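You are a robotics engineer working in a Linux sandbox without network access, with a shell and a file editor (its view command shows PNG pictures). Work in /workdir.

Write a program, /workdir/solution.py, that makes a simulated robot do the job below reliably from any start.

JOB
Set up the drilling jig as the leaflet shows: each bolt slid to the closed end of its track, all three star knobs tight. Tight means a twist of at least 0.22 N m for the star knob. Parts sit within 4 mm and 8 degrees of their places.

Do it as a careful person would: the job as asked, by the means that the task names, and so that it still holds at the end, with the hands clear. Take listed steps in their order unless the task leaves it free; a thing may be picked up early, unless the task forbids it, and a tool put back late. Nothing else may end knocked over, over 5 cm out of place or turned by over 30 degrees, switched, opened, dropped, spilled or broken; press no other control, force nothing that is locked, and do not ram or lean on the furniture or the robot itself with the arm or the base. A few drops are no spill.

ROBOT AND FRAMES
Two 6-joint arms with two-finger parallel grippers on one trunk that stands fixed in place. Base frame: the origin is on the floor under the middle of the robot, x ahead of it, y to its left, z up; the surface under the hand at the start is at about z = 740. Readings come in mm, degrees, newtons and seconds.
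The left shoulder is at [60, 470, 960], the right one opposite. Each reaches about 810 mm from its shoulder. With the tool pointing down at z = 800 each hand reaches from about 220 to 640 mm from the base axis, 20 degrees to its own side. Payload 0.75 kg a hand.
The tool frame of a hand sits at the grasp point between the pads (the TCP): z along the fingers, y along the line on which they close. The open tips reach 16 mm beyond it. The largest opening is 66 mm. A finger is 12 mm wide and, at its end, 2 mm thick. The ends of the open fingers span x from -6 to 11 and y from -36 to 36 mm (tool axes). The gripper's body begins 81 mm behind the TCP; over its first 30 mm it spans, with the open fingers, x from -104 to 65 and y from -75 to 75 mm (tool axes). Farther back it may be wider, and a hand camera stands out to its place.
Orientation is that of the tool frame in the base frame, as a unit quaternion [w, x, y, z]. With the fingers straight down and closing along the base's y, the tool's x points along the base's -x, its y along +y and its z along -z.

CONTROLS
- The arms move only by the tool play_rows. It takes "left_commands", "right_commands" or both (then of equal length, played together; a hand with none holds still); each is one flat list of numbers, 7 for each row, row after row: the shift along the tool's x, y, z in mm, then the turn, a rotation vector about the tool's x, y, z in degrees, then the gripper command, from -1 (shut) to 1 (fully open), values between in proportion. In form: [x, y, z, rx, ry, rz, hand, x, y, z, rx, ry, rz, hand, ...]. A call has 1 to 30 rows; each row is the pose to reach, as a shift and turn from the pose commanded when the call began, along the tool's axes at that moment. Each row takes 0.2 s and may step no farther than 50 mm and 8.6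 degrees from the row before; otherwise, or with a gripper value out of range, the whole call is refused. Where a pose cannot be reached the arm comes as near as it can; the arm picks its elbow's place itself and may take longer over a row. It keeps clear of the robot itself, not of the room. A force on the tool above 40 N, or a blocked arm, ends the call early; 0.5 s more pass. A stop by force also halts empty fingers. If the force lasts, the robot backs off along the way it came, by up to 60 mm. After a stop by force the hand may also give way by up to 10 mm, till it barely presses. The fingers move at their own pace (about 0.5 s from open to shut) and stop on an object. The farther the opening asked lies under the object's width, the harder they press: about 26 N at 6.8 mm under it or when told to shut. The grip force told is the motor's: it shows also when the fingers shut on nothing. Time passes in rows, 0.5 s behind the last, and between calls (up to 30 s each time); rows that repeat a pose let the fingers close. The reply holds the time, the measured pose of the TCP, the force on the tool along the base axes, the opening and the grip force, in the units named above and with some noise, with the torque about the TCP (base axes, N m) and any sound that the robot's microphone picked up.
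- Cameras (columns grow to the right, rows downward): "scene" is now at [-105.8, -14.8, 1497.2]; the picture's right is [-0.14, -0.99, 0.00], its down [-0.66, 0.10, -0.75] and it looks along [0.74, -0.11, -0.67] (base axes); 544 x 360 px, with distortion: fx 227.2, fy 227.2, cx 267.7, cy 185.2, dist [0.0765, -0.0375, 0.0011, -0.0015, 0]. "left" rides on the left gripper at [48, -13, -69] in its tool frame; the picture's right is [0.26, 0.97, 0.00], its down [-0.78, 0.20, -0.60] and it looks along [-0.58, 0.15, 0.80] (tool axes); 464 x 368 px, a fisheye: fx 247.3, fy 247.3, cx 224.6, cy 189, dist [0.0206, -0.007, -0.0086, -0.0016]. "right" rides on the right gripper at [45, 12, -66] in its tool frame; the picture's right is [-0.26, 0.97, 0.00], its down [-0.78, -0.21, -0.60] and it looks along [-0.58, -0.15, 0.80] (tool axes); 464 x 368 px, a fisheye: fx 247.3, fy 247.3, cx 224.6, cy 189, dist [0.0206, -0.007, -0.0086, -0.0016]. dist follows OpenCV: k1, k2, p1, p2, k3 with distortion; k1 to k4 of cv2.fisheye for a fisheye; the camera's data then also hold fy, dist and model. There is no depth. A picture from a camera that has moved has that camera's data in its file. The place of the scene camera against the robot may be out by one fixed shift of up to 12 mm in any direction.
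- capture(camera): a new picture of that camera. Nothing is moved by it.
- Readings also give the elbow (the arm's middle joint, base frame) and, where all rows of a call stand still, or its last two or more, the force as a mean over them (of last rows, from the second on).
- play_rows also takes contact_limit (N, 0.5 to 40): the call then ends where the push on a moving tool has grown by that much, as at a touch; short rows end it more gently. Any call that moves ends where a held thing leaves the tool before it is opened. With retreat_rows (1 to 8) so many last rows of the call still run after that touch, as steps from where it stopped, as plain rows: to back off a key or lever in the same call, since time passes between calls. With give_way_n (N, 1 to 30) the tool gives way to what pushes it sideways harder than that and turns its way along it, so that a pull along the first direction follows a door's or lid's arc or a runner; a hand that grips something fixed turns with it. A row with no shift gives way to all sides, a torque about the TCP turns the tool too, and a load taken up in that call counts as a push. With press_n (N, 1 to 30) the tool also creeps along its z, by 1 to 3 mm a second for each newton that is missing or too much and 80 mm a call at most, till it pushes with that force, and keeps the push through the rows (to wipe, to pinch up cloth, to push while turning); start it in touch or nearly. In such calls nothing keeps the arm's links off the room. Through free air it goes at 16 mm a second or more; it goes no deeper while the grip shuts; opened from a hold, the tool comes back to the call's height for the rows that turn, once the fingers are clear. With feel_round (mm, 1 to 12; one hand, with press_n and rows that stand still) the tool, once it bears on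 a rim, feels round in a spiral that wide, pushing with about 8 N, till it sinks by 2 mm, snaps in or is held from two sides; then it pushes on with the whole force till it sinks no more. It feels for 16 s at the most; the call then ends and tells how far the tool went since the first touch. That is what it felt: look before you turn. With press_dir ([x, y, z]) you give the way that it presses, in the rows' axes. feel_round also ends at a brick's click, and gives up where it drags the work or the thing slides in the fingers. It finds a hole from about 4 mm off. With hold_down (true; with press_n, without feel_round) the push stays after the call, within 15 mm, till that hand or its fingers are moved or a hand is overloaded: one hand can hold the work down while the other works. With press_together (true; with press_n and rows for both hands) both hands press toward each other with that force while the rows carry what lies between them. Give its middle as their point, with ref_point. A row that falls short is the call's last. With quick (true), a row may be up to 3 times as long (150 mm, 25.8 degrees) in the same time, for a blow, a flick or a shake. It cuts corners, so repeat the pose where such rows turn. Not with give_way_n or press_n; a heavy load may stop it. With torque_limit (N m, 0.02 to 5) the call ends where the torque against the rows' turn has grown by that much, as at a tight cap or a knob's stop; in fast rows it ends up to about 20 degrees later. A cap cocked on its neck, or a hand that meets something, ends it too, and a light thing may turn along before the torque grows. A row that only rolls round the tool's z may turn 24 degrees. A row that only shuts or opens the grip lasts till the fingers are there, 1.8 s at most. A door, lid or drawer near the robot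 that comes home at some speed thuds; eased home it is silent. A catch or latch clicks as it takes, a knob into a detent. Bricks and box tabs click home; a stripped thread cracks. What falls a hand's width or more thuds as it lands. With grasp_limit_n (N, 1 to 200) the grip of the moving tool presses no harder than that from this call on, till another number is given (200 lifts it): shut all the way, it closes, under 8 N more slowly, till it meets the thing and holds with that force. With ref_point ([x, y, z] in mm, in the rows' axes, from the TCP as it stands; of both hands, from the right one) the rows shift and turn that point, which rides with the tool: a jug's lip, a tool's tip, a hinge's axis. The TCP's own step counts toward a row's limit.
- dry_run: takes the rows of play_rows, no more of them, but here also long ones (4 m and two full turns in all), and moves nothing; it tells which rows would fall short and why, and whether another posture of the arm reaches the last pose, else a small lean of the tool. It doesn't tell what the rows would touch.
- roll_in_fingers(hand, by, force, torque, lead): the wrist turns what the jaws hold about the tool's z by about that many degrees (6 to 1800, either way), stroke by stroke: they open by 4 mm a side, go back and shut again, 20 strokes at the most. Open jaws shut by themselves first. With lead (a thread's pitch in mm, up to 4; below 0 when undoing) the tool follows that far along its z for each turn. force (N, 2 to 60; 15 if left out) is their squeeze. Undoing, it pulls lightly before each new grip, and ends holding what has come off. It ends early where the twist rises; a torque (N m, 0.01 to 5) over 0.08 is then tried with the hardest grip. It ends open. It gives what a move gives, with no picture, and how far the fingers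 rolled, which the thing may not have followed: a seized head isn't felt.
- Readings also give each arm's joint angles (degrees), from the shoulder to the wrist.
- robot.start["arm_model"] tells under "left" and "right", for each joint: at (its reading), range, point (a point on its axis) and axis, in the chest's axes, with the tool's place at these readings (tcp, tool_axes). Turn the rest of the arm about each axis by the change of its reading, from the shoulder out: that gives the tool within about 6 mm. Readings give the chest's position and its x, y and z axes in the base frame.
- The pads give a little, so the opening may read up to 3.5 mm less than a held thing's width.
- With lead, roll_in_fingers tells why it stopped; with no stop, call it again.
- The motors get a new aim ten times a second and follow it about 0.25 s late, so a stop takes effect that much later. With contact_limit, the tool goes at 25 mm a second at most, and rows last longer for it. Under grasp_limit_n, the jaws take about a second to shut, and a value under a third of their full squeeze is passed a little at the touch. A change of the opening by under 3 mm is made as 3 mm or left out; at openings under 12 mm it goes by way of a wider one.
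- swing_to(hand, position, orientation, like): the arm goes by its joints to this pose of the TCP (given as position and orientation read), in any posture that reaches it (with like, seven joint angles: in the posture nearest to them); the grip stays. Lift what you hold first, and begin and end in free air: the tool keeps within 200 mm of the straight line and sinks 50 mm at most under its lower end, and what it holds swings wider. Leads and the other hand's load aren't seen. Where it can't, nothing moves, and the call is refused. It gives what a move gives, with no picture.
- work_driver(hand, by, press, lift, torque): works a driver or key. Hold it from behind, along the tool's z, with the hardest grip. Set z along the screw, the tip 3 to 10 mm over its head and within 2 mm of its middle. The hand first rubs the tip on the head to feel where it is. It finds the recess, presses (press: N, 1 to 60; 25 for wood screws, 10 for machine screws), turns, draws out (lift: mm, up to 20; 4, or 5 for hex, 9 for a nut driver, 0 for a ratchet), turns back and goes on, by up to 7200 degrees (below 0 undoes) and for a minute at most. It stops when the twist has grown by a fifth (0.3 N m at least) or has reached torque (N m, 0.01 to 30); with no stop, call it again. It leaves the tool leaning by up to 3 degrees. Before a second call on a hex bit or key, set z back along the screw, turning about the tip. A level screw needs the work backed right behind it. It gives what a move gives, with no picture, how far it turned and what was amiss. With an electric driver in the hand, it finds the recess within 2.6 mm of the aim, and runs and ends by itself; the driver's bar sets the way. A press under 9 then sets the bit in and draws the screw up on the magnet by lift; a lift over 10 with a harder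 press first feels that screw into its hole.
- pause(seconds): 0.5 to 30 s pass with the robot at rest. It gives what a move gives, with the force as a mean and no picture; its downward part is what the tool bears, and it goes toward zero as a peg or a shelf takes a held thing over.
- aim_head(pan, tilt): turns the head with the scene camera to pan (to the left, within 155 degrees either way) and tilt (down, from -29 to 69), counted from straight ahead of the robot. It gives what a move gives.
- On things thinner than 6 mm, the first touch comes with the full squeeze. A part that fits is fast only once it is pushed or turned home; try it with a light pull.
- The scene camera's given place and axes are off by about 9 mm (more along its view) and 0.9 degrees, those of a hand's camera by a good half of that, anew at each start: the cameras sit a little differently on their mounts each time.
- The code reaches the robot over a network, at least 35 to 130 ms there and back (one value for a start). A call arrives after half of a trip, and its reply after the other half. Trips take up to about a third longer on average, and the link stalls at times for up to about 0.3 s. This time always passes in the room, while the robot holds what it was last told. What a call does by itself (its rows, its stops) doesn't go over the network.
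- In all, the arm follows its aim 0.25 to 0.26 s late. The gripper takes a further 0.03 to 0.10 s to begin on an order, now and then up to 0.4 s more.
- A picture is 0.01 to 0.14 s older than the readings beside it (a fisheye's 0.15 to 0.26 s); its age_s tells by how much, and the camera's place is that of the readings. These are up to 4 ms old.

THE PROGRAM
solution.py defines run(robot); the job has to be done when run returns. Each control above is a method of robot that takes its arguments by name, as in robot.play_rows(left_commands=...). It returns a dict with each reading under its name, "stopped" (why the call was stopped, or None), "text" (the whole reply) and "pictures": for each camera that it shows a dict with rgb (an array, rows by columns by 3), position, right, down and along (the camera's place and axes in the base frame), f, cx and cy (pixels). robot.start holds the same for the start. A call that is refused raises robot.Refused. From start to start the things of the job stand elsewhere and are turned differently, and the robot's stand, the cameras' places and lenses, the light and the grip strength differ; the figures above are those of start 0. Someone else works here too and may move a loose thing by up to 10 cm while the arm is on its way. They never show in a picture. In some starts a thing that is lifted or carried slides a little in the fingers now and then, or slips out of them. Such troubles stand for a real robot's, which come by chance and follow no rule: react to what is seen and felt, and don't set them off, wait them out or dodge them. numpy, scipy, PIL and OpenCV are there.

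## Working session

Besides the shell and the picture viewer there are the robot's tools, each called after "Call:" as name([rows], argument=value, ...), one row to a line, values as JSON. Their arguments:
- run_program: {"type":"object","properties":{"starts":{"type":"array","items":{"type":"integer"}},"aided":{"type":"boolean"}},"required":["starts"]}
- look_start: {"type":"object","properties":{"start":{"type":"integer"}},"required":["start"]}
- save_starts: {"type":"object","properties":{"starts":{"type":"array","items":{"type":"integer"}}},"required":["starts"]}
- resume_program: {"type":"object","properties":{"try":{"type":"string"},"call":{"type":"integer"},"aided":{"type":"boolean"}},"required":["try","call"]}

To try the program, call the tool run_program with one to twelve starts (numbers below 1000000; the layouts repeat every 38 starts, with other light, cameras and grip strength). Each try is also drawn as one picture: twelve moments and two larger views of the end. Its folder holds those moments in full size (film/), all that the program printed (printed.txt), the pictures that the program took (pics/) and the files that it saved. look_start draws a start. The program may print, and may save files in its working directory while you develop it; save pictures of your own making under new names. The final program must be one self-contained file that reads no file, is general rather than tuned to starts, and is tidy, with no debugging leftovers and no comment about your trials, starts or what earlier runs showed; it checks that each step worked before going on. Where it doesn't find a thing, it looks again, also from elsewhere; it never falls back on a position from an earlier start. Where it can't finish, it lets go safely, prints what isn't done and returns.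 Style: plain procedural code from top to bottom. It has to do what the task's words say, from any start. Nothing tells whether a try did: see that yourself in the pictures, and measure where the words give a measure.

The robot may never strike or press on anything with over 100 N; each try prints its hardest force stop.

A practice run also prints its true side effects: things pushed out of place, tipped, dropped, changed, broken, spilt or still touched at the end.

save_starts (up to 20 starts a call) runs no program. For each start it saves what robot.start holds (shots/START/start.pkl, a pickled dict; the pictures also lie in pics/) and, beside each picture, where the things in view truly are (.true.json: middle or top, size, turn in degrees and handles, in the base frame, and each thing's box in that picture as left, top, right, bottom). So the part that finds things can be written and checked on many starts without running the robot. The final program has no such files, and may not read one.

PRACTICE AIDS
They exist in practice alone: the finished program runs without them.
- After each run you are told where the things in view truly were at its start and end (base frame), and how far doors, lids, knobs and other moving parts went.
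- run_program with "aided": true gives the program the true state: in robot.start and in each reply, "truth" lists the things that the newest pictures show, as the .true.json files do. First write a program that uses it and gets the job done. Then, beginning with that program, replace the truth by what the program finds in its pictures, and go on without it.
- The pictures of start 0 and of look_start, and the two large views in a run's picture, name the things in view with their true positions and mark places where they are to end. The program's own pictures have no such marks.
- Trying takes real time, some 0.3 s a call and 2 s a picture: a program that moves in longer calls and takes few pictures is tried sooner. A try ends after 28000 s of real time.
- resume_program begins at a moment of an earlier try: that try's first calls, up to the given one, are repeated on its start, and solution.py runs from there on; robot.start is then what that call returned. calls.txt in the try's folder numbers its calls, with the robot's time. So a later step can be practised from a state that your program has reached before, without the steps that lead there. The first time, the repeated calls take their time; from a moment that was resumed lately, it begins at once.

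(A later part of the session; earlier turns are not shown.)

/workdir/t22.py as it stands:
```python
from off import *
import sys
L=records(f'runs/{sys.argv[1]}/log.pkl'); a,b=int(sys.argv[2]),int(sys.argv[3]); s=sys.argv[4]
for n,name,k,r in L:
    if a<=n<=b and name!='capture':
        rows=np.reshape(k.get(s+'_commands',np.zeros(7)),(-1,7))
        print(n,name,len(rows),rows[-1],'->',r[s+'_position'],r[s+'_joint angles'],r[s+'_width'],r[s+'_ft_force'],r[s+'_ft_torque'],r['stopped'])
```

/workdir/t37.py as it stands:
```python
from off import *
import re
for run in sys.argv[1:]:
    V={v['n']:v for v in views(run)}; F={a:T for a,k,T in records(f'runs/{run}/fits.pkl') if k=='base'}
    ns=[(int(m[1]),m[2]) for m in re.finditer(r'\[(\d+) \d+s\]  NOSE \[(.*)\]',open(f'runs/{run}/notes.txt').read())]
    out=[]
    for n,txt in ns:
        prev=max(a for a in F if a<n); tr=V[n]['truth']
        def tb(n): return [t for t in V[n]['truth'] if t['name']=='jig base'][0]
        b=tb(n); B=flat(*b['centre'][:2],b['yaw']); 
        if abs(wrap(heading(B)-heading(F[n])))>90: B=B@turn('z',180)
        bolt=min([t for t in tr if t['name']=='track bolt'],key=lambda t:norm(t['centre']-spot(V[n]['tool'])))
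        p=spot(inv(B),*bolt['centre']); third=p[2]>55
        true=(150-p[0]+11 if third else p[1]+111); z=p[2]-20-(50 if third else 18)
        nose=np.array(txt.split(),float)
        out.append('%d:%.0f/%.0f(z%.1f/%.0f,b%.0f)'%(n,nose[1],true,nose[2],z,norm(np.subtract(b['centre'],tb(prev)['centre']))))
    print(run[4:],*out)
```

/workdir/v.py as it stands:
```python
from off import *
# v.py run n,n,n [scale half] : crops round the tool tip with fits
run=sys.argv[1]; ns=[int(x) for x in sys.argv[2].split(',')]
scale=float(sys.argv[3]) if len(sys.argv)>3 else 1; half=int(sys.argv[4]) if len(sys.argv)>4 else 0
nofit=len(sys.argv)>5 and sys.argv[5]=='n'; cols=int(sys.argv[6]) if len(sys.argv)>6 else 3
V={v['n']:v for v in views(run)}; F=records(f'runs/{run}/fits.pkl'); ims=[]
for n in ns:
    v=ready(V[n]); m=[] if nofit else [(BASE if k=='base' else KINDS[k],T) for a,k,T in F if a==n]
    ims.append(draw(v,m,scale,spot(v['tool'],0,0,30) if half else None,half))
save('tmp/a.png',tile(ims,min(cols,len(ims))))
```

View /workdir/tmp/a.png

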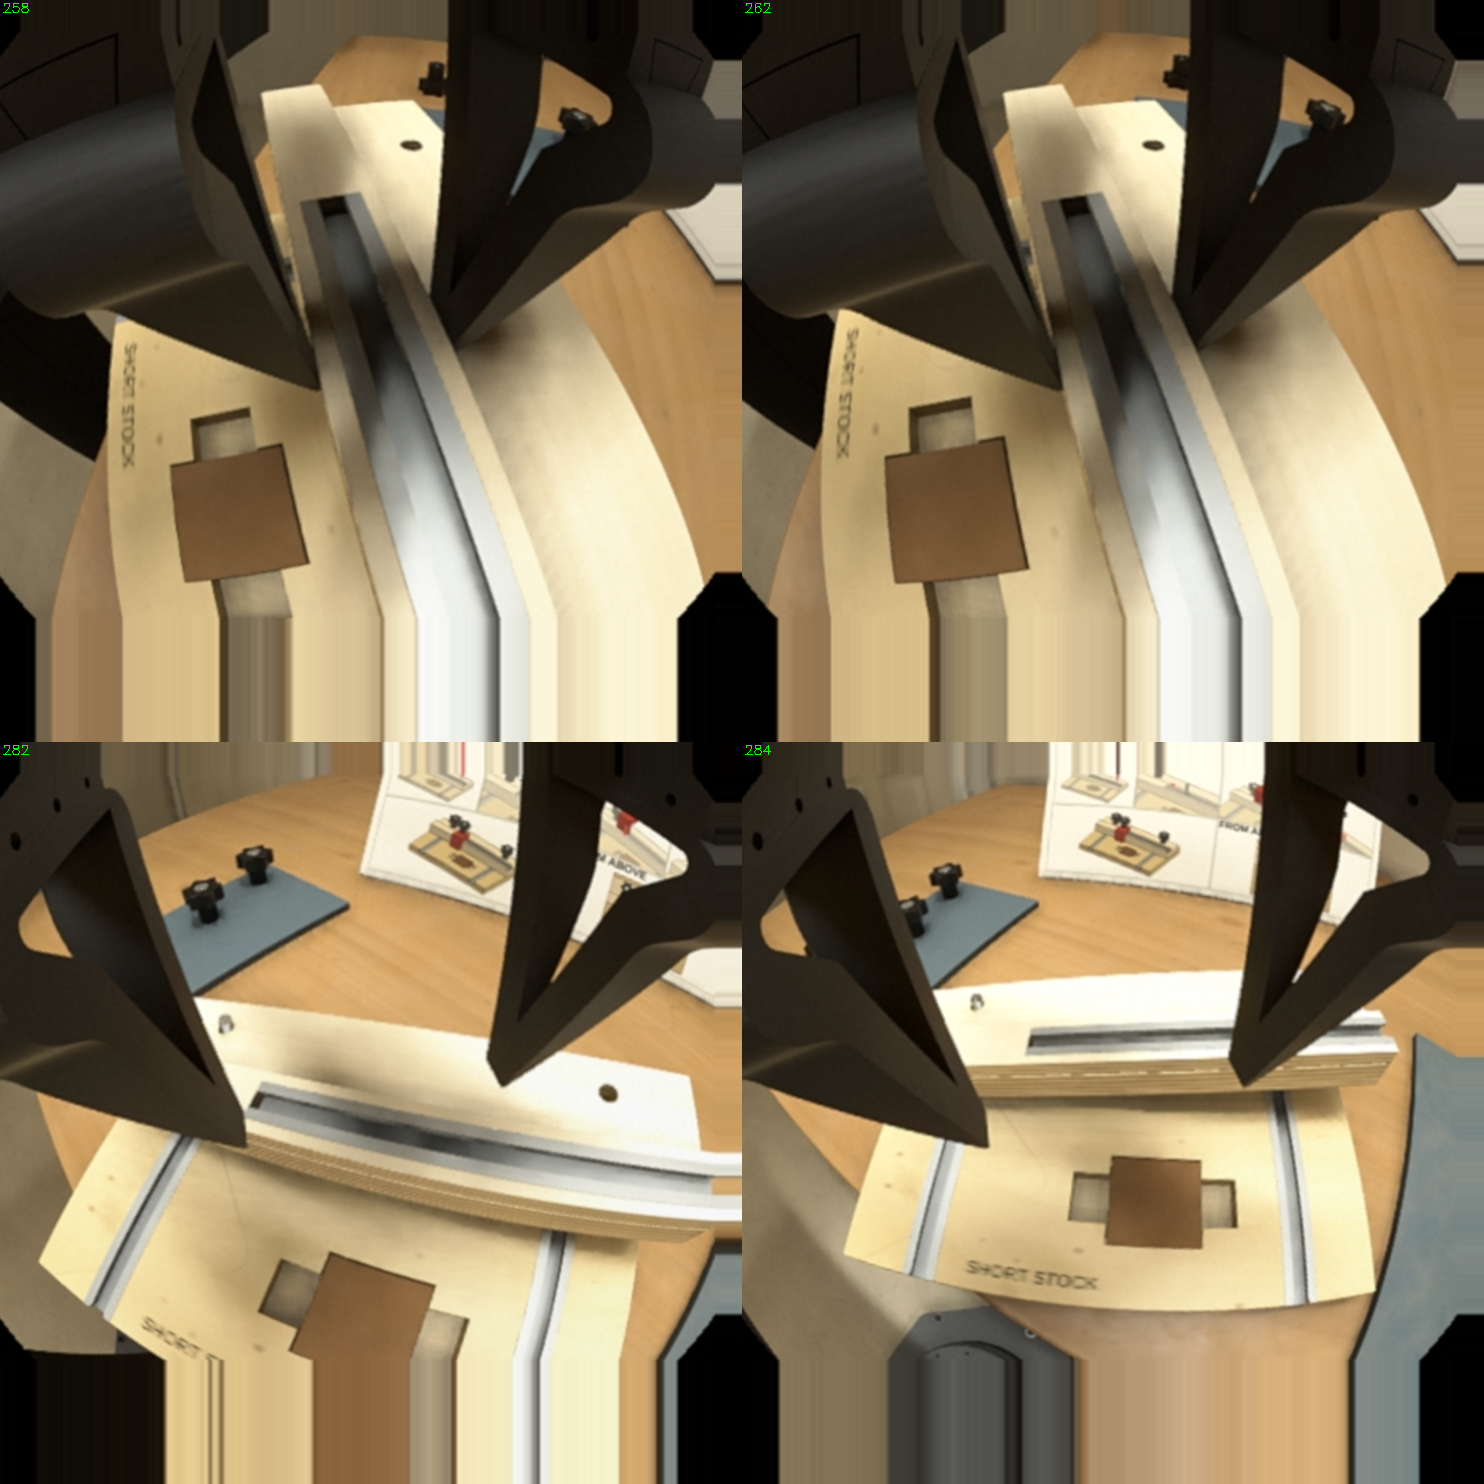

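```bash
cd /workdir; python v.py 034_start13 163,176,181,186,194,199 2.5 90 y 3; python t37.py 034_start13; python t22.py 034_start13 170 186 right | cut -c1-250
```

```text
start13 176:8/8(z0.9/1,b1) 181:10/8(z3.1/2,b4) 186:12/11(z5.2/2,b5) 194:18/15(z7.9/2,b6) 199:23/19(z8.7/2,b2)
170 play_rows 5 [ 5.   5.6 10.4 -1.6  1.   0.1 -1. ] -> [513.3, -82.2, 790.8] [38.5, 57.1, 0.0, 49.5, 6.8, 66.5, -47.5] 6.8 [-10.4, -8.6, 2.0] [0.05, -0.14, -0.08] None
171 play_rows 5 [ 0.6  3.1  0.7 -0.9  0.1  0.1 -1. ] -> [512.7, -83.8, 790.6] [38.2, 57.2, 0.0, 49.3, 7.1, 67.3, -47.9] 7.2 [0.0, -1.7, 2.1] [-0.09, 0.01, -0.05] None
172 play_rows 5 [ 0.6  3.7  0.7 -1.1  0.1 -0.  -1. ] -> [510.0, -85.3, 788.8] [38.1, 57.2, 0.0, 49.5, 7.7, 67.7, -48.0] 7.2 [6.2, 5.3, 2.3] [-0.11, 0.03, -0.09] None
173 play_rows 5 [-1.   2.5 -0.  -0.7 -0.3 -0.  -1. ] -> [509.1, -85.1, 788.8] [38.0, 57.2, 0.0, 49.6, 8.4, 68.0, -48.3] 7.2 [0.9, 0.2, 1.7] [-0.15, 0.0, -0.06] None
174 play_rows 5 [-1.   2.  -0.  -0.6 -0.3 -0.1 -1. ] -> [508.9, -85.0, 788.8] [37.8, 57.2, 0.0, 49.6, 9.0, 68.0, -48.5] 7.6 [10.1, 6.2, 1.0] [-0.07, -0.03, -0.04] None
175 play_rows 5 [-1.   1.4  0.6 -0.4 -0.3 -0.1 -1. ] -> [507.5, -85.4, 788.9] [37.8, 57.2, 0.0, 49.6, 9.3, 68.3, -48.8] 7.6 [4.5, 1.0, 0.9] [-0.12, 0.05, -0.08] None
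177 play_rows 5 [-0.3  0.7 -0.  -0.2 -0.1  0.4 -1. ] -> [507.0, -85.3, 788.7] [37.7, 57.3, 0.0, 49.4, 9.6, 68.6, -48.6] 7.6 [-7.9, -7.2, 0.9] [0.0, -0.23, -0.08] None
178 play_rows 5 [ 1.3  2.5  0.6 -0.7  0.3  0.1 -1. ] -> [505.2, -86.0, 788.6] [37.6, 57.3, 0.0, 49.4, 9.9, 69.2, -48.7] 8.0 [-1.7, -2.6, 1.7] [-0.05, -0.12, -0.06] None
179 play_rows 5 [ -6.6   4.4 -16.2   1.1  -1.1  -0.5  -1. ] -> [501.5, -87.7, 790.0] [37.7, 56.1, 0.0, 51.7, 10.0, 68.1, -48.9] 8.7 [9.6, 4.7, -3.7] [-0.01, -0.24, -0.11] None
180 play_rows 5 [-0.8  4.6  0.7 -0.1 -0.4 -0.2 -1. ] -> [499.6, -88.4, 790.9] [37.7, 55.1, 0.0, 53.5, 10.3, 66.9, -49.0] 8.7 [16.6, 9.1, -4.4] [-0.12, -0.06, -0.03] None
182 play_rows 5 [ 0.3  3.2  0.6  0.   0.   0.9 -1. ] -> [497.4, -88.4, 791.6] [37.9, 54.2, 0.0, 55.1, 10.3, 65.7, -48.0] 8.7 [16.0, 8.6, -3.3] [-0.09, -0.05, -0.05] None
183 play_rows 5 [ 0.5  2.8  0.6  0.   0.1 -0.1 -1. ] -> [494.9, -89.0, 792.1] [38.0, 53.7, 0.0, 56.0, 10.2, 65.4, -47.9] 8.7 [16.2, 9.1, -4.2] [0.0, 0.1, -0.11] None
184 play_rows 5 [ 0.1  3.2  0.6 -0.  -0.1 -0.1 -1. ] -> [493.4, -88.7, 792.5] [38.1, 53.3, 0.0, 56.8, 10.3, 64.9, -48.2] 9.1 [15.2, 6.9, -3.0] [-0.09, -0.17, -0.07] None
185 play_rows 5 [ 0.8  4.   0.7  0.   0.1 -0.1 -1. ] -> [490.1, -89.2, 793.0] [38.3, 52.5, 0.0, 58.3, 10.4, 64.2, -47.9] 9.5 [14.8, 7.6, -2.4] [0.0, -0.07, -0.1] None
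```

View /workdir/tmp/a.png

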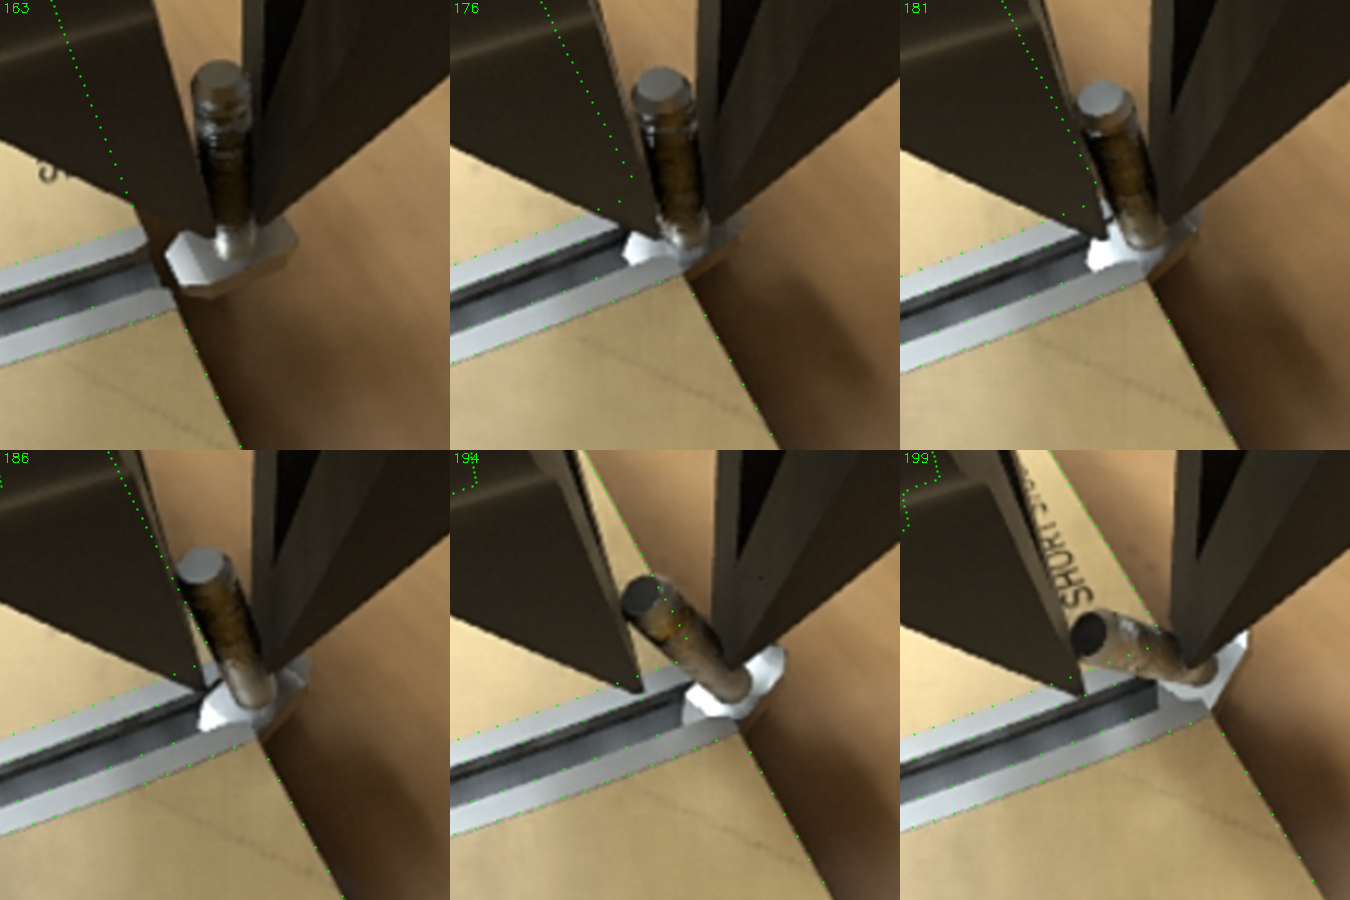

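```bash
cd /workdir; python t22.py 034_start13 200 232 left | cut -c1-250;  python t22.py 034_start13 199 212 right | cut -c1-250; python v.py 034_start13 211,221,232 1.2 0 y 3
```

```text
200 play_rows 1 [0. 0. 0. 0. 0. 0. 0.] -> [327.3, 477.7, 964.5] [1.1, -14.4, 0.0, 124.2, -4.0, 69.8, 1.0] 28.1 [0.1, -0.2, -0.6] [0.01, 0.04, -0.04] None
201 play_rows 1 [0. 0. 0. 0. 0. 0. 0.] -> [327.3, 477.7, 964.5] [1.1, -14.4, 0.0, 124.2, -4.0, 69.8, 1.0] 28.1 [0.0, 0.3, 1.6] [-0.01, 0.0, -0.03] None
202 play_rows 1 [0. 0. 0. 0. 0. 0. 0.] -> [327.3, 477.7, 964.5] [1.1, -14.4, 0.0, 124.2, -4.0, 69.8, 1.0] 28.1 [0.1, -0.3, 0.8] [0.02, 0.02, -0.02] None
203 play_rows 1 [0. 0. 0. 0. 0. 0. 0.] -> [327.3, 477.7, 964.5] [1.1, -14.4, 0.0, 124.2, -4.0, 69.8, 1.0] 28.1 [-0.4, 0.1, -0.2] [-0.04, 0.0, -0.03] stopped in row 5 (right hand): the held thing left the tool; the commanded pose is now the measured o
204 play_rows 1 [0. 0. 0. 0. 0. 0. 0.] -> [327.3, 477.7, 964.5] [1.1, -14.4, 0.0, 124.2, -4.1, 69.8, 1.0] 28.1 [0.7, 0.0, -0.3] [-0.01, 0.0, -0.01] None
206 play_rows 1 [0. 0. 0. 0. 0. 0. 0.] -> [327.3, 477.7, 964.5] [1.1, -14.4, 0.0, 124.2, -4.1, 69.8, 1.0] 28.1 [-0.2, -1.0, -0.1] [-0.01, 0.04, -0.02] None
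207 play_rows 1 [0. 0. 0. 0. 0. 0. 0.] -> [327.3, 477.7, 964.6] [1.1, -14.4, 0.0, 124.2, -4.1, 69.8, 1.0] 28.1 [-0.9, 0.0, -0.7] [0.01, -0.03, 0.0] None
208 play_rows 1 [0. 0. 0. 0. 0. 0. 0.] -> [327.3, 477.7, 964.6] [1.1, -14.4, 0.0, 124.2, -4.1, 69.8, 1.0] 28.1 [-0.1, 0.6, 0.1] [0.01, 0.0, 0.0] None
209 play_rows 1 [0. 0. 0. 0. 0. 0. 0.] -> [327.3, 477.7, 964.6] [1.1, -14.4, 0.0, 124.2, -4.1, 69.8, 1.0] 28.1 [0.3, 0.9, 0.0] [-0.01, 0.02, -0.03] None
210 play_rows 19 [ -46.3 -412.6   43.2   13.9    0.5   45.8    1. ] -> [364.2, 74.2, 890.7] [49.1, 31.6, 0.0, 77.1, 9.1, 69.8, -1.2] 66.1 [-6.2, 7.2, -0.9] [0.12, 0.02, 0.05] None
212 play_rows 9 [ -14.1 -111.8   20.7    1.7    5.5   13.6    1. ] -> [291.7, -15.6, 886.4] [60.8, 43.0, 0.0, 57.7, 10.1, 81.2, -2.2] 66.1 [-7.5, 13.1, -0.7] [-0.05, -0.06, 0.02] None
214 play_rows 10 [ 88.2   9.5 -16.5 -14.8  -1.3   0.5   1. ] -> [262.9, 66.4, 898.8] [65.3, 24.0, 0.0, 88.0, -4.9, 69.0, 5.1] 66.1 [4.8, -9.6, -1.8] [0.05, 0.06, -0.04] None
216 play_rows 9 [-49.9  89.8  17.2  -0.2   1.6  -0.6   1. ] -> [362.5, 65.7, 893.9] [55.1, 34.7, 0.0, 70.7, -4.9, 75.8, -5.0] 66.1 [-8.0, 10.2, -1.3] [-0.06, -0.11, 0.04] None
218 play_rows 8 [-70.9 -31.2   3.9  14.   -5.4 -15.4   1. ] -> [367.2, -11.5, 885.0] [54.4, 46.8, 0.0, 50.9, 9.1, 78.5, 6.2] 66.1 [-9.5, 13.2, -1.6] [0.0, -0.13, -0.11] None
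220 play_rows 12 [ 78.7 180.8  23.4 -14.7  -0.8 -31.7   0.7] -> [440.6, 160.6, 819.4] [40.7, 37.2, 0.0, 81.6, -4.5, 61.7, 28.4] 55.9 [9.4, -7.5, -3.1] [0.01, 0.13, -0.01] None
222 play_rows 5 [ 9.5 -5.3 36.9 -1.2  0.9  1.1  0.7] -> [437.3, 161.2, 794.7] [41.2, 39.2, 0.0, 83.3, -5.6, 58.1, 29.6] 55.9 [1.6, -1.1, 2.7] [0.13, 0.05, 0.04] None
223 play_rows 4 [ 0.6 -0.9 10.6  0.1  0.   0.1  0.7] -> [437.4, 160.8, 784.3] [41.2, 40.3, 0.0, 83.4, -5.6, 56.8, 29.6] 55.9 [1.4, -0.3, 3.4] [0.08, 0.06, 0.02] None
224 play_rows 1 [-0.4  0.1 -0.  -0.  -0.1  0.6  0.7] -> [436.9, 161.5, 782.6] [41.3, 40.5, 0.0, 83.5, -5.8, 56.7, 29.5] 55.9 [-0.6, 0.9, 1.4] [-0.11, -0.03, 0.14] None
225 play_rows 1 [-1.  -0.5 -0.   0.1 -0.3  0.   0.7] -> [436.6, 160.2, 781.2] [41.3, 40.7, 0.0, 83.5, -5.6, 56.4, 29.1] 55.9 [1.7, -1.6, 2.0] [0.04, 0.0, 0.07] None
226 play_rows 5 [ 0.5 -0.7  8.1  0.   0.   0.1  0.7] -> [437.5, 160.1, 775.4] [41.3, 41.2, 0.0, 83.7, -5.7, 55.2, 29.1] 55.9 [1.1, -0.3, 2.7] [0.01, 0.06, -0.03] None
227 play_rows 1 [ 0.  0.  0.  0.  0.  0. -1.] -> [437.3, 159.8, 775.2] [41.3, 41.3, 0.0, 83.7, -5.7, 55.2, 29.1] 45.6 [-2.2, 3.6, 3.5] [-0.3, 0.09, 0.09] None
228 play_rows 8 [-32.7  11.4   4.1   0.2   0.7  -0.8  -1. ] -> [441.6, 159.6, 772.6] [40.6, 44.4, 0.0, 78.0, -4.1, 61.7, 27.1] 45.6 [3.6, -4.2, 3.7] [-0.21, 0.28, -0.1] stopped in row 7 (left hand): the force on the tool passed its limit at 40 N (the
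229 play_rows 1 [0.  0.  0.  0.  0.  0.  0.7] -> [442.9, 160.9, 773.3] [40.5, 44.3, 0.0, 78.1, -4.4, 61.6, 27.1] 57.0 [1.6, -0.8, 2.0] [-0.06, 0.16, -0.13] None
230 play_rows 7 [ -4.8   7.  -49.4   0.1  -1.3  -0.9   0.7] -> [442.6, 161.5, 811.0] [40.5, 40.3, 0.0, 77.7, -4.4, 65.8, 27.4] 57.4 [-0.9, 0.7, -4.0] [-0.08, -0.05, -0.02] None
231 play_rows 12 [ 120.6 -105.4 -100.4   -0.6   -3.7   47.6    1. ] -> [303.5, 81.3, 908.5] [60.3, 24.8, 0.0, 84.7, -5.8, 71.9, 0.2] 66.1 [5.9, -11.0, -0.5] [0.04, 0.06, 0.11] None
200 play_rows 5 [ 5.4 -8.  14.  -0.8  0.8  1.6 -1. ] -> [467.4, -90.3, 792.0] [40.1, 48.3, 0.0, 66.6, 9.5, 59.5, -42.7] 19.4 [-3.2, -8.7, 9.3] [-0.1, -0.31, -0.12] None
201 play_rows 5 [ 1.1 -6.1 -0.3  0.1  0.4  0.4 -1. ] -> [469.8, -90.0, 790.0] [40.0, 49.4, 0.0, 64.9, 9.2, 60.8, -42.3] 18.6 [0.4, -4.1, 6.0] [-0.17, -0.08, -0.07] None
202 play_rows 5 [ 1.1 -6.1 -0.3  0.1  0.4  0.4 -1. ] -> [471.3, -90.4, 787.7] [39.9, 50.3, 0.0, 63.5, 8.9, 61.9, -42.0] 18.6 [-2.2, -5.2, 4.4] [0.0, 0.0, -0.15] None
203 play_rows 5 [ 0.6 -6.1 -0.3  0.   0.3  0.4 -1. ] -> [474.5, -92.3, 784.2] [39.6, 51.4, 0.0, 62.0, 8.5, 63.1, -41.5] 15.6 [-2.7, -3.5, -0.7] [0.05, -0.02, -0.01] stopped in row 5 (right hand): the held thing left the tool; the commanded pose is no
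204 play_rows 19 [-53.3 151.  -27.3 -10.5   2.  -98.3  -1. ] -> [338.9, -16.3, 818.7] [55.8, 48.6, 0.0, 60.4, 7.4, 75.8, -122.6] 0.0 [-0.2, 1.4, -3.6] [-0.04, -0.05, -0.09] None
206 play_rows 1 [ 0.   0.   0.   0.   0.   0.  -0.6] -> [339.2, -15.2, 818.8] [55.8, 48.6, 0.0, 60.4, 7.4, 75.5, -122.8] 12.2 [4.2, 7.5, -3.7] [-0.11, 0.03, -0.1] None
207 play_rows 7 [ -5.7  -1.4 -39.9   0.3   0.2   0.1  -0.6] -> [339.4, -15.7, 855.4] [55.8, 45.9, 0.0, 58.3, 7.2, 80.2, -122.2] 12.2 [2.4, 0.1, -4.5] [0.14, -0.07, 0.07] None
208 play_rows 30 [  72.5  350.8 -138.     7.9    3.7  126.    -0.6] -> [407.8, -367.6, 984.9] [15.1, 2.8, 0.0, 101.2, 2.5, 76.8, -36.4] 12.2 [8.5, 1.8, 1.4] [-0.08, 0.08, 0.11] None
209 play_rows 11 [124.4 -13.3  14.5   2.5  -0.5  47.6  -0.6] -> [338.1, -469.9, 968.4] [-0.6, -12.5, 0.0, 121.5, 0.8, 70.7, -4.0] 12.2 [6.2, -0.5, 1.7] [0.06, 0.07, 0.04] None
210 play_rows 1 [0. 0. 0. 0. 0. 0. 0.] -> [337.6, -470.2, 968.2] [-0.6, -12.5, 0.0, 121.6, 0.8, 70.7, -4.0] 12.2 [6.9, 0.5, 0.5] [0.03, 0.04, 0.05] None
212 play_rows 1 [0. 0. 0. 0. 0. 0. 0.] -> [337.3, -470.5, 968.1] [-0.6, -12.6, 0.0, 121.6, 0.8, 70.7, -4.0] 12.2 [6.1, 0.8, -0.3] [0.06, 0.1, 0.07] None
```

View /workdir/tmp/a.png

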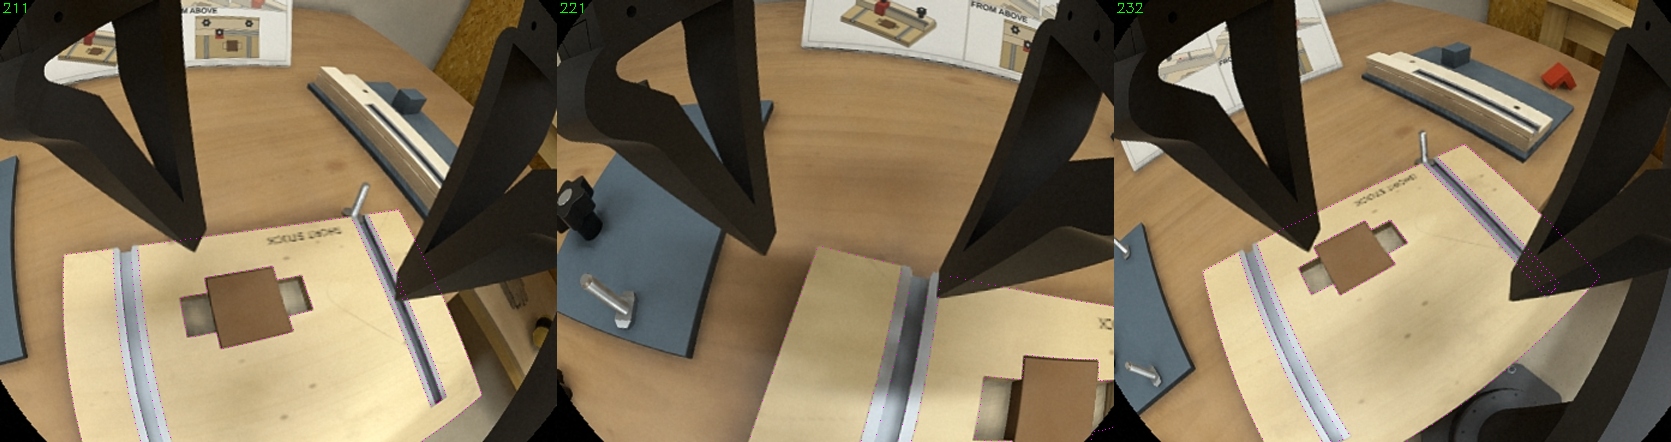

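View /workdir/runs/034_start13/film.png

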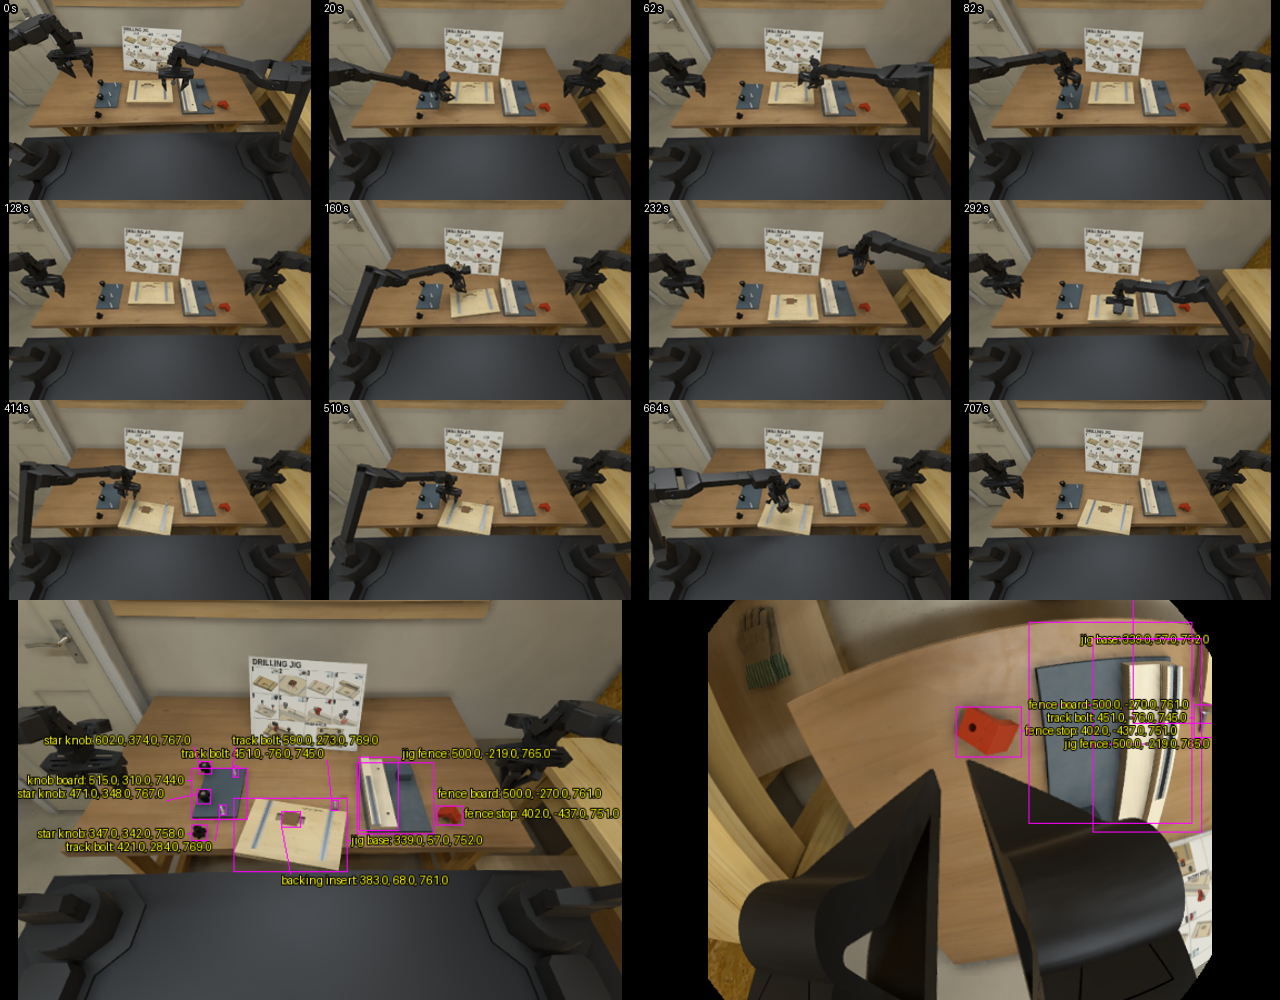

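```bash
cd /workdir; cat t33.py; python t33.py 034_start13 159 186 right; python t33.py 034_start12 121 144 left;  python t33.py 034_start12 203 231 right
```

```text
from off import *
# commanded minus measured joints
run,a,b,s=sys.argv[1],int(sys.argv[2]),int(sys.argv[3]),sys.argv[4]
np.set_printoptions(precision=2)
L=records(f'runs/{run}/log.pkl'); cmd=None
st=pickle.load(open('shots/%d/start.pkl'%(int(run.split('start')[1])%38),'rb')); cmd=read_pose(st,s)
for n,name,k,r in L:
    if s+'_commands' in k:
        rows=np.reshape(k[s+'_commands'],(-1,7)); cmd=cmd@nudge(rows[-1,:6])
        if r['stopped']: cmd=read_pose(r,s)
        if a<=n<=b: q=inverse(s,read_pose(r,s)); print(n,len(rows),q,inverse(s,cmd)-q,r[s+'_width'])
159 2 [ 38.7   55.77  48.84   5.32  66.56 -47.26] [-0.35 -1.53 -0.04 -0.3  -0.39 -0.67] 6.5
160 1 [ 38.7   55.59  49.47   5.25  66.35 -47.92] [-0.43 -1.57  0.54 -0.22 -0.19 -0.36] 6.5
161 4 [ 38.61  56.05  50.46   5.21  64.8  -48.21] [-0.35  0.4   0.   -0.13  0.14 -0.22] 6.5
162 1 [ 38.56  56.36  50.32   5.4   64.98 -47.84] [-0.3   0.1   0.14 -0.12  0.22  0.08] 6.5
164 1 [ 38.56  56.53  50.18   5.71  65.43 -47.76] [-0.3  -0.07  0.28  0.05 -0.59  0.07] 6.5
165 1 [ 38.53  56.44  50.44   5.97  64.12 -47.79] [-0.27  0.01  0.02 -0.11  0.29  0.15] 6.5
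166 1 [ 38.53  56.48  50.35   6.01  64.86 -47.69] [-0.27 -0.03  0.11 -0.29  0.25 -0.25] 6.5
167 1 [ 38.53  56.6   50.13   5.99  65.2  -47.83] [-0.26 -0.11  0.34 -0.27 -0.24 -0.12] 6.5
168 1 [ 38.5   56.61  49.95   6.    65.26 -47.85] [-0.12 -0.54 -0.1  -0.28 -0.3  -0.1 ] 6.5
169 1 [ 38.48  56.56  49.7    6.33  65.82 -47.86] [-0.11 -0.5   0.15 -0.11 -0.25 -0.09] 6.5
170 5 [ 38.45  57.    49.59   6.83  66.44 -47.56] [-0.08  0.1   0.31 -0.21 -0.09 -0.59] 6.8
171 5 [ 38.26  57.29  49.02   7.14  67.45 -47.78] [ 0.11 -0.13  0.9   0.02 -0.44 -0.46] 7.2
172 5 [ 38.13  57.28  49.4    7.7   67.84 -47.93] [ 0.24 -0.05  0.54  0.12 -0.04 -0.57] 7.2
173 5 [ 37.97  57.28  49.44   8.44  68.   -48.25] [ 0.41 -0.06  0.5   0.12  0.16 -0.56] 7.2
174 5 [ 37.79  57.3   49.46   9.06  68.03 -48.38] [ 0.58 -0.07  0.48  0.13  0.35 -0.73] 7.6
175 5 [ 37.73  57.29  49.46   9.39  68.45 -48.77] [ 0.64 -0.02  0.5   0.34 -0.04 -0.67] 7.6
177 5 [ 37.7   57.43  49.24   9.59  68.76 -48.42] [ 0.67 -0.15  0.73  0.36 -0.27 -0.73] 7.6
178 5 [ 37.65  57.4   49.32   9.91  69.22 -48.71] [ 0.73 -0.08  0.66  0.27 -0.04 -0.42] 8.0
179 5 [ 37.73  56.05  51.74   9.99  68.04 -48.83] [ 1.13 -1.58  0.54  0.26  0.06 -0.29] 8.7
180 5 [ 37.71  55.17  53.36  10.34  67.01 -49.13] [ 1.44 -1.55  0.72  0.3  -0.08 -0.27] 8.7
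182 5 [ 37.9   54.25  55.04  10.26  65.76 -47.85] [ 1.47 -1.23  0.3   0.4   0.45 -0.52] 8.7
183 5 [ 38.01  53.63  56.18  10.3   65.26 -48.01] [ 1.56 -1.1   0.26  0.34  0.38 -0.33] 8.7
184 5 [ 38.12  53.26  56.83  10.33  64.86 -48.13] [ 1.67 -1.28  0.78  0.41  0.08 -0.25] 9.1
185 5 [ 38.29  52.5   58.23  10.37  64.18 -47.92] [ 1.77 -1.2   0.82  0.31  0.03 -0.39] 9.5
121 1 [-66.44  49.89  58.54  -1.32  72.26   1.29] [-0.43 -1.56  0.66 -0.52 -0.45 -0.11] 6.1
122 1 [-66.69  49.72  58.94  -1.33  72.03   1.14] [-0.4  -1.39  0.47 -0.51 -0.22  0.04] 6.1
123 4 [-66.79  50.68  59.09  -1.21  70.73   1.19] [-0.3   0.11  0.78 -0.65 -0.38  0.16] 6.1
124 1 [-66.84  50.91  59.09  -0.79  71.15   0.9 ] [-0.24 -0.11  0.78 -0.8  -0.11  0.31] 6.1
126 1 [-66.89  50.92  59.12  -0.45  71.46   0.83] [-0.19 -0.12  0.75 -0.82 -0.3   0.56] 6.1
127 1 [-66.89  51.14  58.91  -0.48  71.7    0.94] [-0.19 -0.35  0.96 -0.49 -0.92  0.53] 6.1
128 1 [-66.91  51.02  59.15  -0.15  71.1    0.97] [-0.18 -0.23  0.72 -0.5  -0.79  0.34] 6.1
129 1 [-66.85  51.28  59.05  -0.22  71.04   1.05] [-0.23 -0.37  0.87 -0.43 -0.89  0.27] 6.1
130 1 [-66.88  51.36  58.97   0.01  70.5    1.01] [-0.04 -0.71  0.59 -0.66 -0.35  0.3 ] 6.1
131 1 [-66.86  51.29  59.09   0.42  70.7    0.98] [-0.05 -0.64  0.47 -0.63 -0.04  0.04] 6.1
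132 5 [-66.87  51.78  58.84   0.97  70.93   1.04] [-0.05 -0.3   0.75 -0.52 -0.48 -0.51] 7.1
133 5 [-66.92  51.82  58.84   1.44  71.04   0.9 ] [ 0.   -0.35  0.74 -0.43 -0.56 -0.56] 7.1
134 5 [-66.95  51.79  58.91   1.84  70.85   0.57] [ 0.03 -0.32  0.68 -0.35 -0.37 -0.45] 7.1
135 5 [-66.93  51.71  59.04   2.21  70.88   0.3 ] [ 0.02 -0.24  0.54 -0.33 -0.44 -0.35] 7.1
136 5 [-67.02  51.71  59.23   2.58  70.39   0.22] [ 0.11 -0.23  0.36 -0.33 -0.05 -0.4 ] 7.1
137 5 [-67.01  51.9   58.88   3.02  70.55  -0.16] [ 0.1  -0.43  0.71 -0.4  -0.41 -0.25] 7.1
138 5 [-67.    51.9   58.92   3.52  70.83  -0.47] [ 0.09 -0.43  0.66 -0.47 -0.49 -0.06] 7.1
140 5 [-66.54  51.68  59.36   3.43  70.53  -0.09] [ 0.38 -1.75  0.58 -0.37 -0.31 -0.41] 7.1
141 5 [-66.22  51.65  59.38   3.71  70.15  -0.04] [ 0.47 -1.75  0.62 -0.62 -0.37 -0.12] 7.1
142 5 [-65.59  51.51  59.65   3.62  69.92   0.45] [ 0.35 -1.63  0.4  -0.52 -0.3  -0.21] 7.1
143 5 [-65.29  51.41  59.79   3.43  69.73   0.97] [ 0.52 -1.54  0.28 -0.32 -0.32 -0.14] 7.1
203 5 [ 38.86  23.39 109.22   4.38  47.46 -74.15] [ 0.24  0.58  0.62 -0.16 -0.2   0.05] 6.1
204 2 [ 39.05  23.42 110.26   4.91  46.5  -74.47] [ 0.25  0.65  0.26 -0.36  0.36  0.09] 6.1
205 4 [ 39.09  24.37 110.53   5.01  45.28 -74.65] [ 0.22  0.91  0.18 -0.46  0.17  0.26] 6.1
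206 1 [ 39.1   24.56 110.54   4.61  45.22 -74.36] [ 0.2   0.72  0.17 -0.53  0.03  0.52] 6.1
208 1 [ 39.07  24.81 110.48   5.26  44.47 -75.13] [ 0.23  0.47  0.23 -0.43 -0.53  0.49] 6.1
209 1 [ 39.11  24.8  110.56   4.82  43.91 -74.63] [ 0.19  0.48  0.15 -0.44 -0.48  0.72] 6.1
210 1 [ 39.17  25.08 110.49   4.52  43.6  -73.87] [ 0.14  0.47  0.26 -0.13 -0.49 -0.04] 6.1
211 1 [ 39.16  25.11 110.53   4.63  43.32 -73.98] [ 0.15  0.61  0.24 -0.25 -0.39  0.06] 6.1
212 1 [ 39.13  25.37 110.57   4.66  43.03 -74.03] [ 0.17  0.5   0.22 -0.27 -0.26  0.12] 6.1
213 1 [ 39.15  25.4  110.48   4.65  43.08 -73.95] [ 0.01  0.07  0.03 -0.27 -0.31  0.03] 6.1
214 1 [ 39.19  25.4  110.48   4.51  42.69 -74.45] [-0.03  0.07  0.03 -0.28 -0.18 -0.09] 6.1
215 5 [ 39.17  25.94 110.48   4.22  42.44 -73.8 ] [-0.01  0.46  0.05 -0.5  -0.25 -0.04] 7.1
216 5 [ 39.24  25.96 110.52   4.23  42.01 -73.91] [-0.08  0.52  0.01 -0.58 -0.06  0.11] 7.1
217 5 [ 39.26  26.03 110.44   3.95  41.83 -73.28] [-0.1   0.45  0.1  -0.53 -0.18 -0.29] 7.1
218 5 [ 39.26  25.99 110.47   3.63  41.41 -73.3 ] [-0.1   0.5   0.06 -0.4   0.05 -0.11] 7.1
219 5 [ 39.35  26.08 110.35   3.4   41.15 -73.11] [-0.19  0.4   0.18 -0.38 -0.13 -0.13] 7.1
220 5 [ 39.42  26.07 110.4    3.11  40.92 -72.52] [-0.26  0.41  0.14 -0.42 -0.16 -0.39] 7.1
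221 5 [ 39.48  26.06 110.45   2.85  40.71 -72.84] [-0.32  0.42  0.09 -0.43 -0.17  0.2 ] 7.1
222 5 [ 39.42  26.08 110.4    2.64  40.33 -72.02] [-0.26  0.4   0.13 -0.48 -0.01 -0.36] 7.1
223 5 [ 39.39  26.12 110.35   2.65  39.99 -72.38] [-0.23  0.36  0.18 -0.61 -0.06  0.05] 7.1
225 5 [ 39.16  26.73 109.09   3.14  41.11 -72.88] [-0.36  0.34 -0.02 -0.78 -0.59 -0.04] 7.1
226 5 [ 39.13  26.83 108.88   2.91  40.93 -72.64] [-0.39  0.39 -0.18 -0.53 -0.2  -0.37] 7.1
227 5 [ 39.1   27.17 108.28   2.89  41.19 -72.66] [-0.47  0.44 -0.38 -0.48 -0.05 -0.47] 7.1
229 5 [ 38.79  27.87 106.89   3.06  41.94 -73.31] [-0.33  0.35 -0.23 -0.45 -0.2   0.01] 7.1
230 5 [ 38.61  28.15 106.35   3.28  42.13 -73.8 ] [-0.26  0.46 -0.51 -0.7   0.04  0.35] 7.1
```

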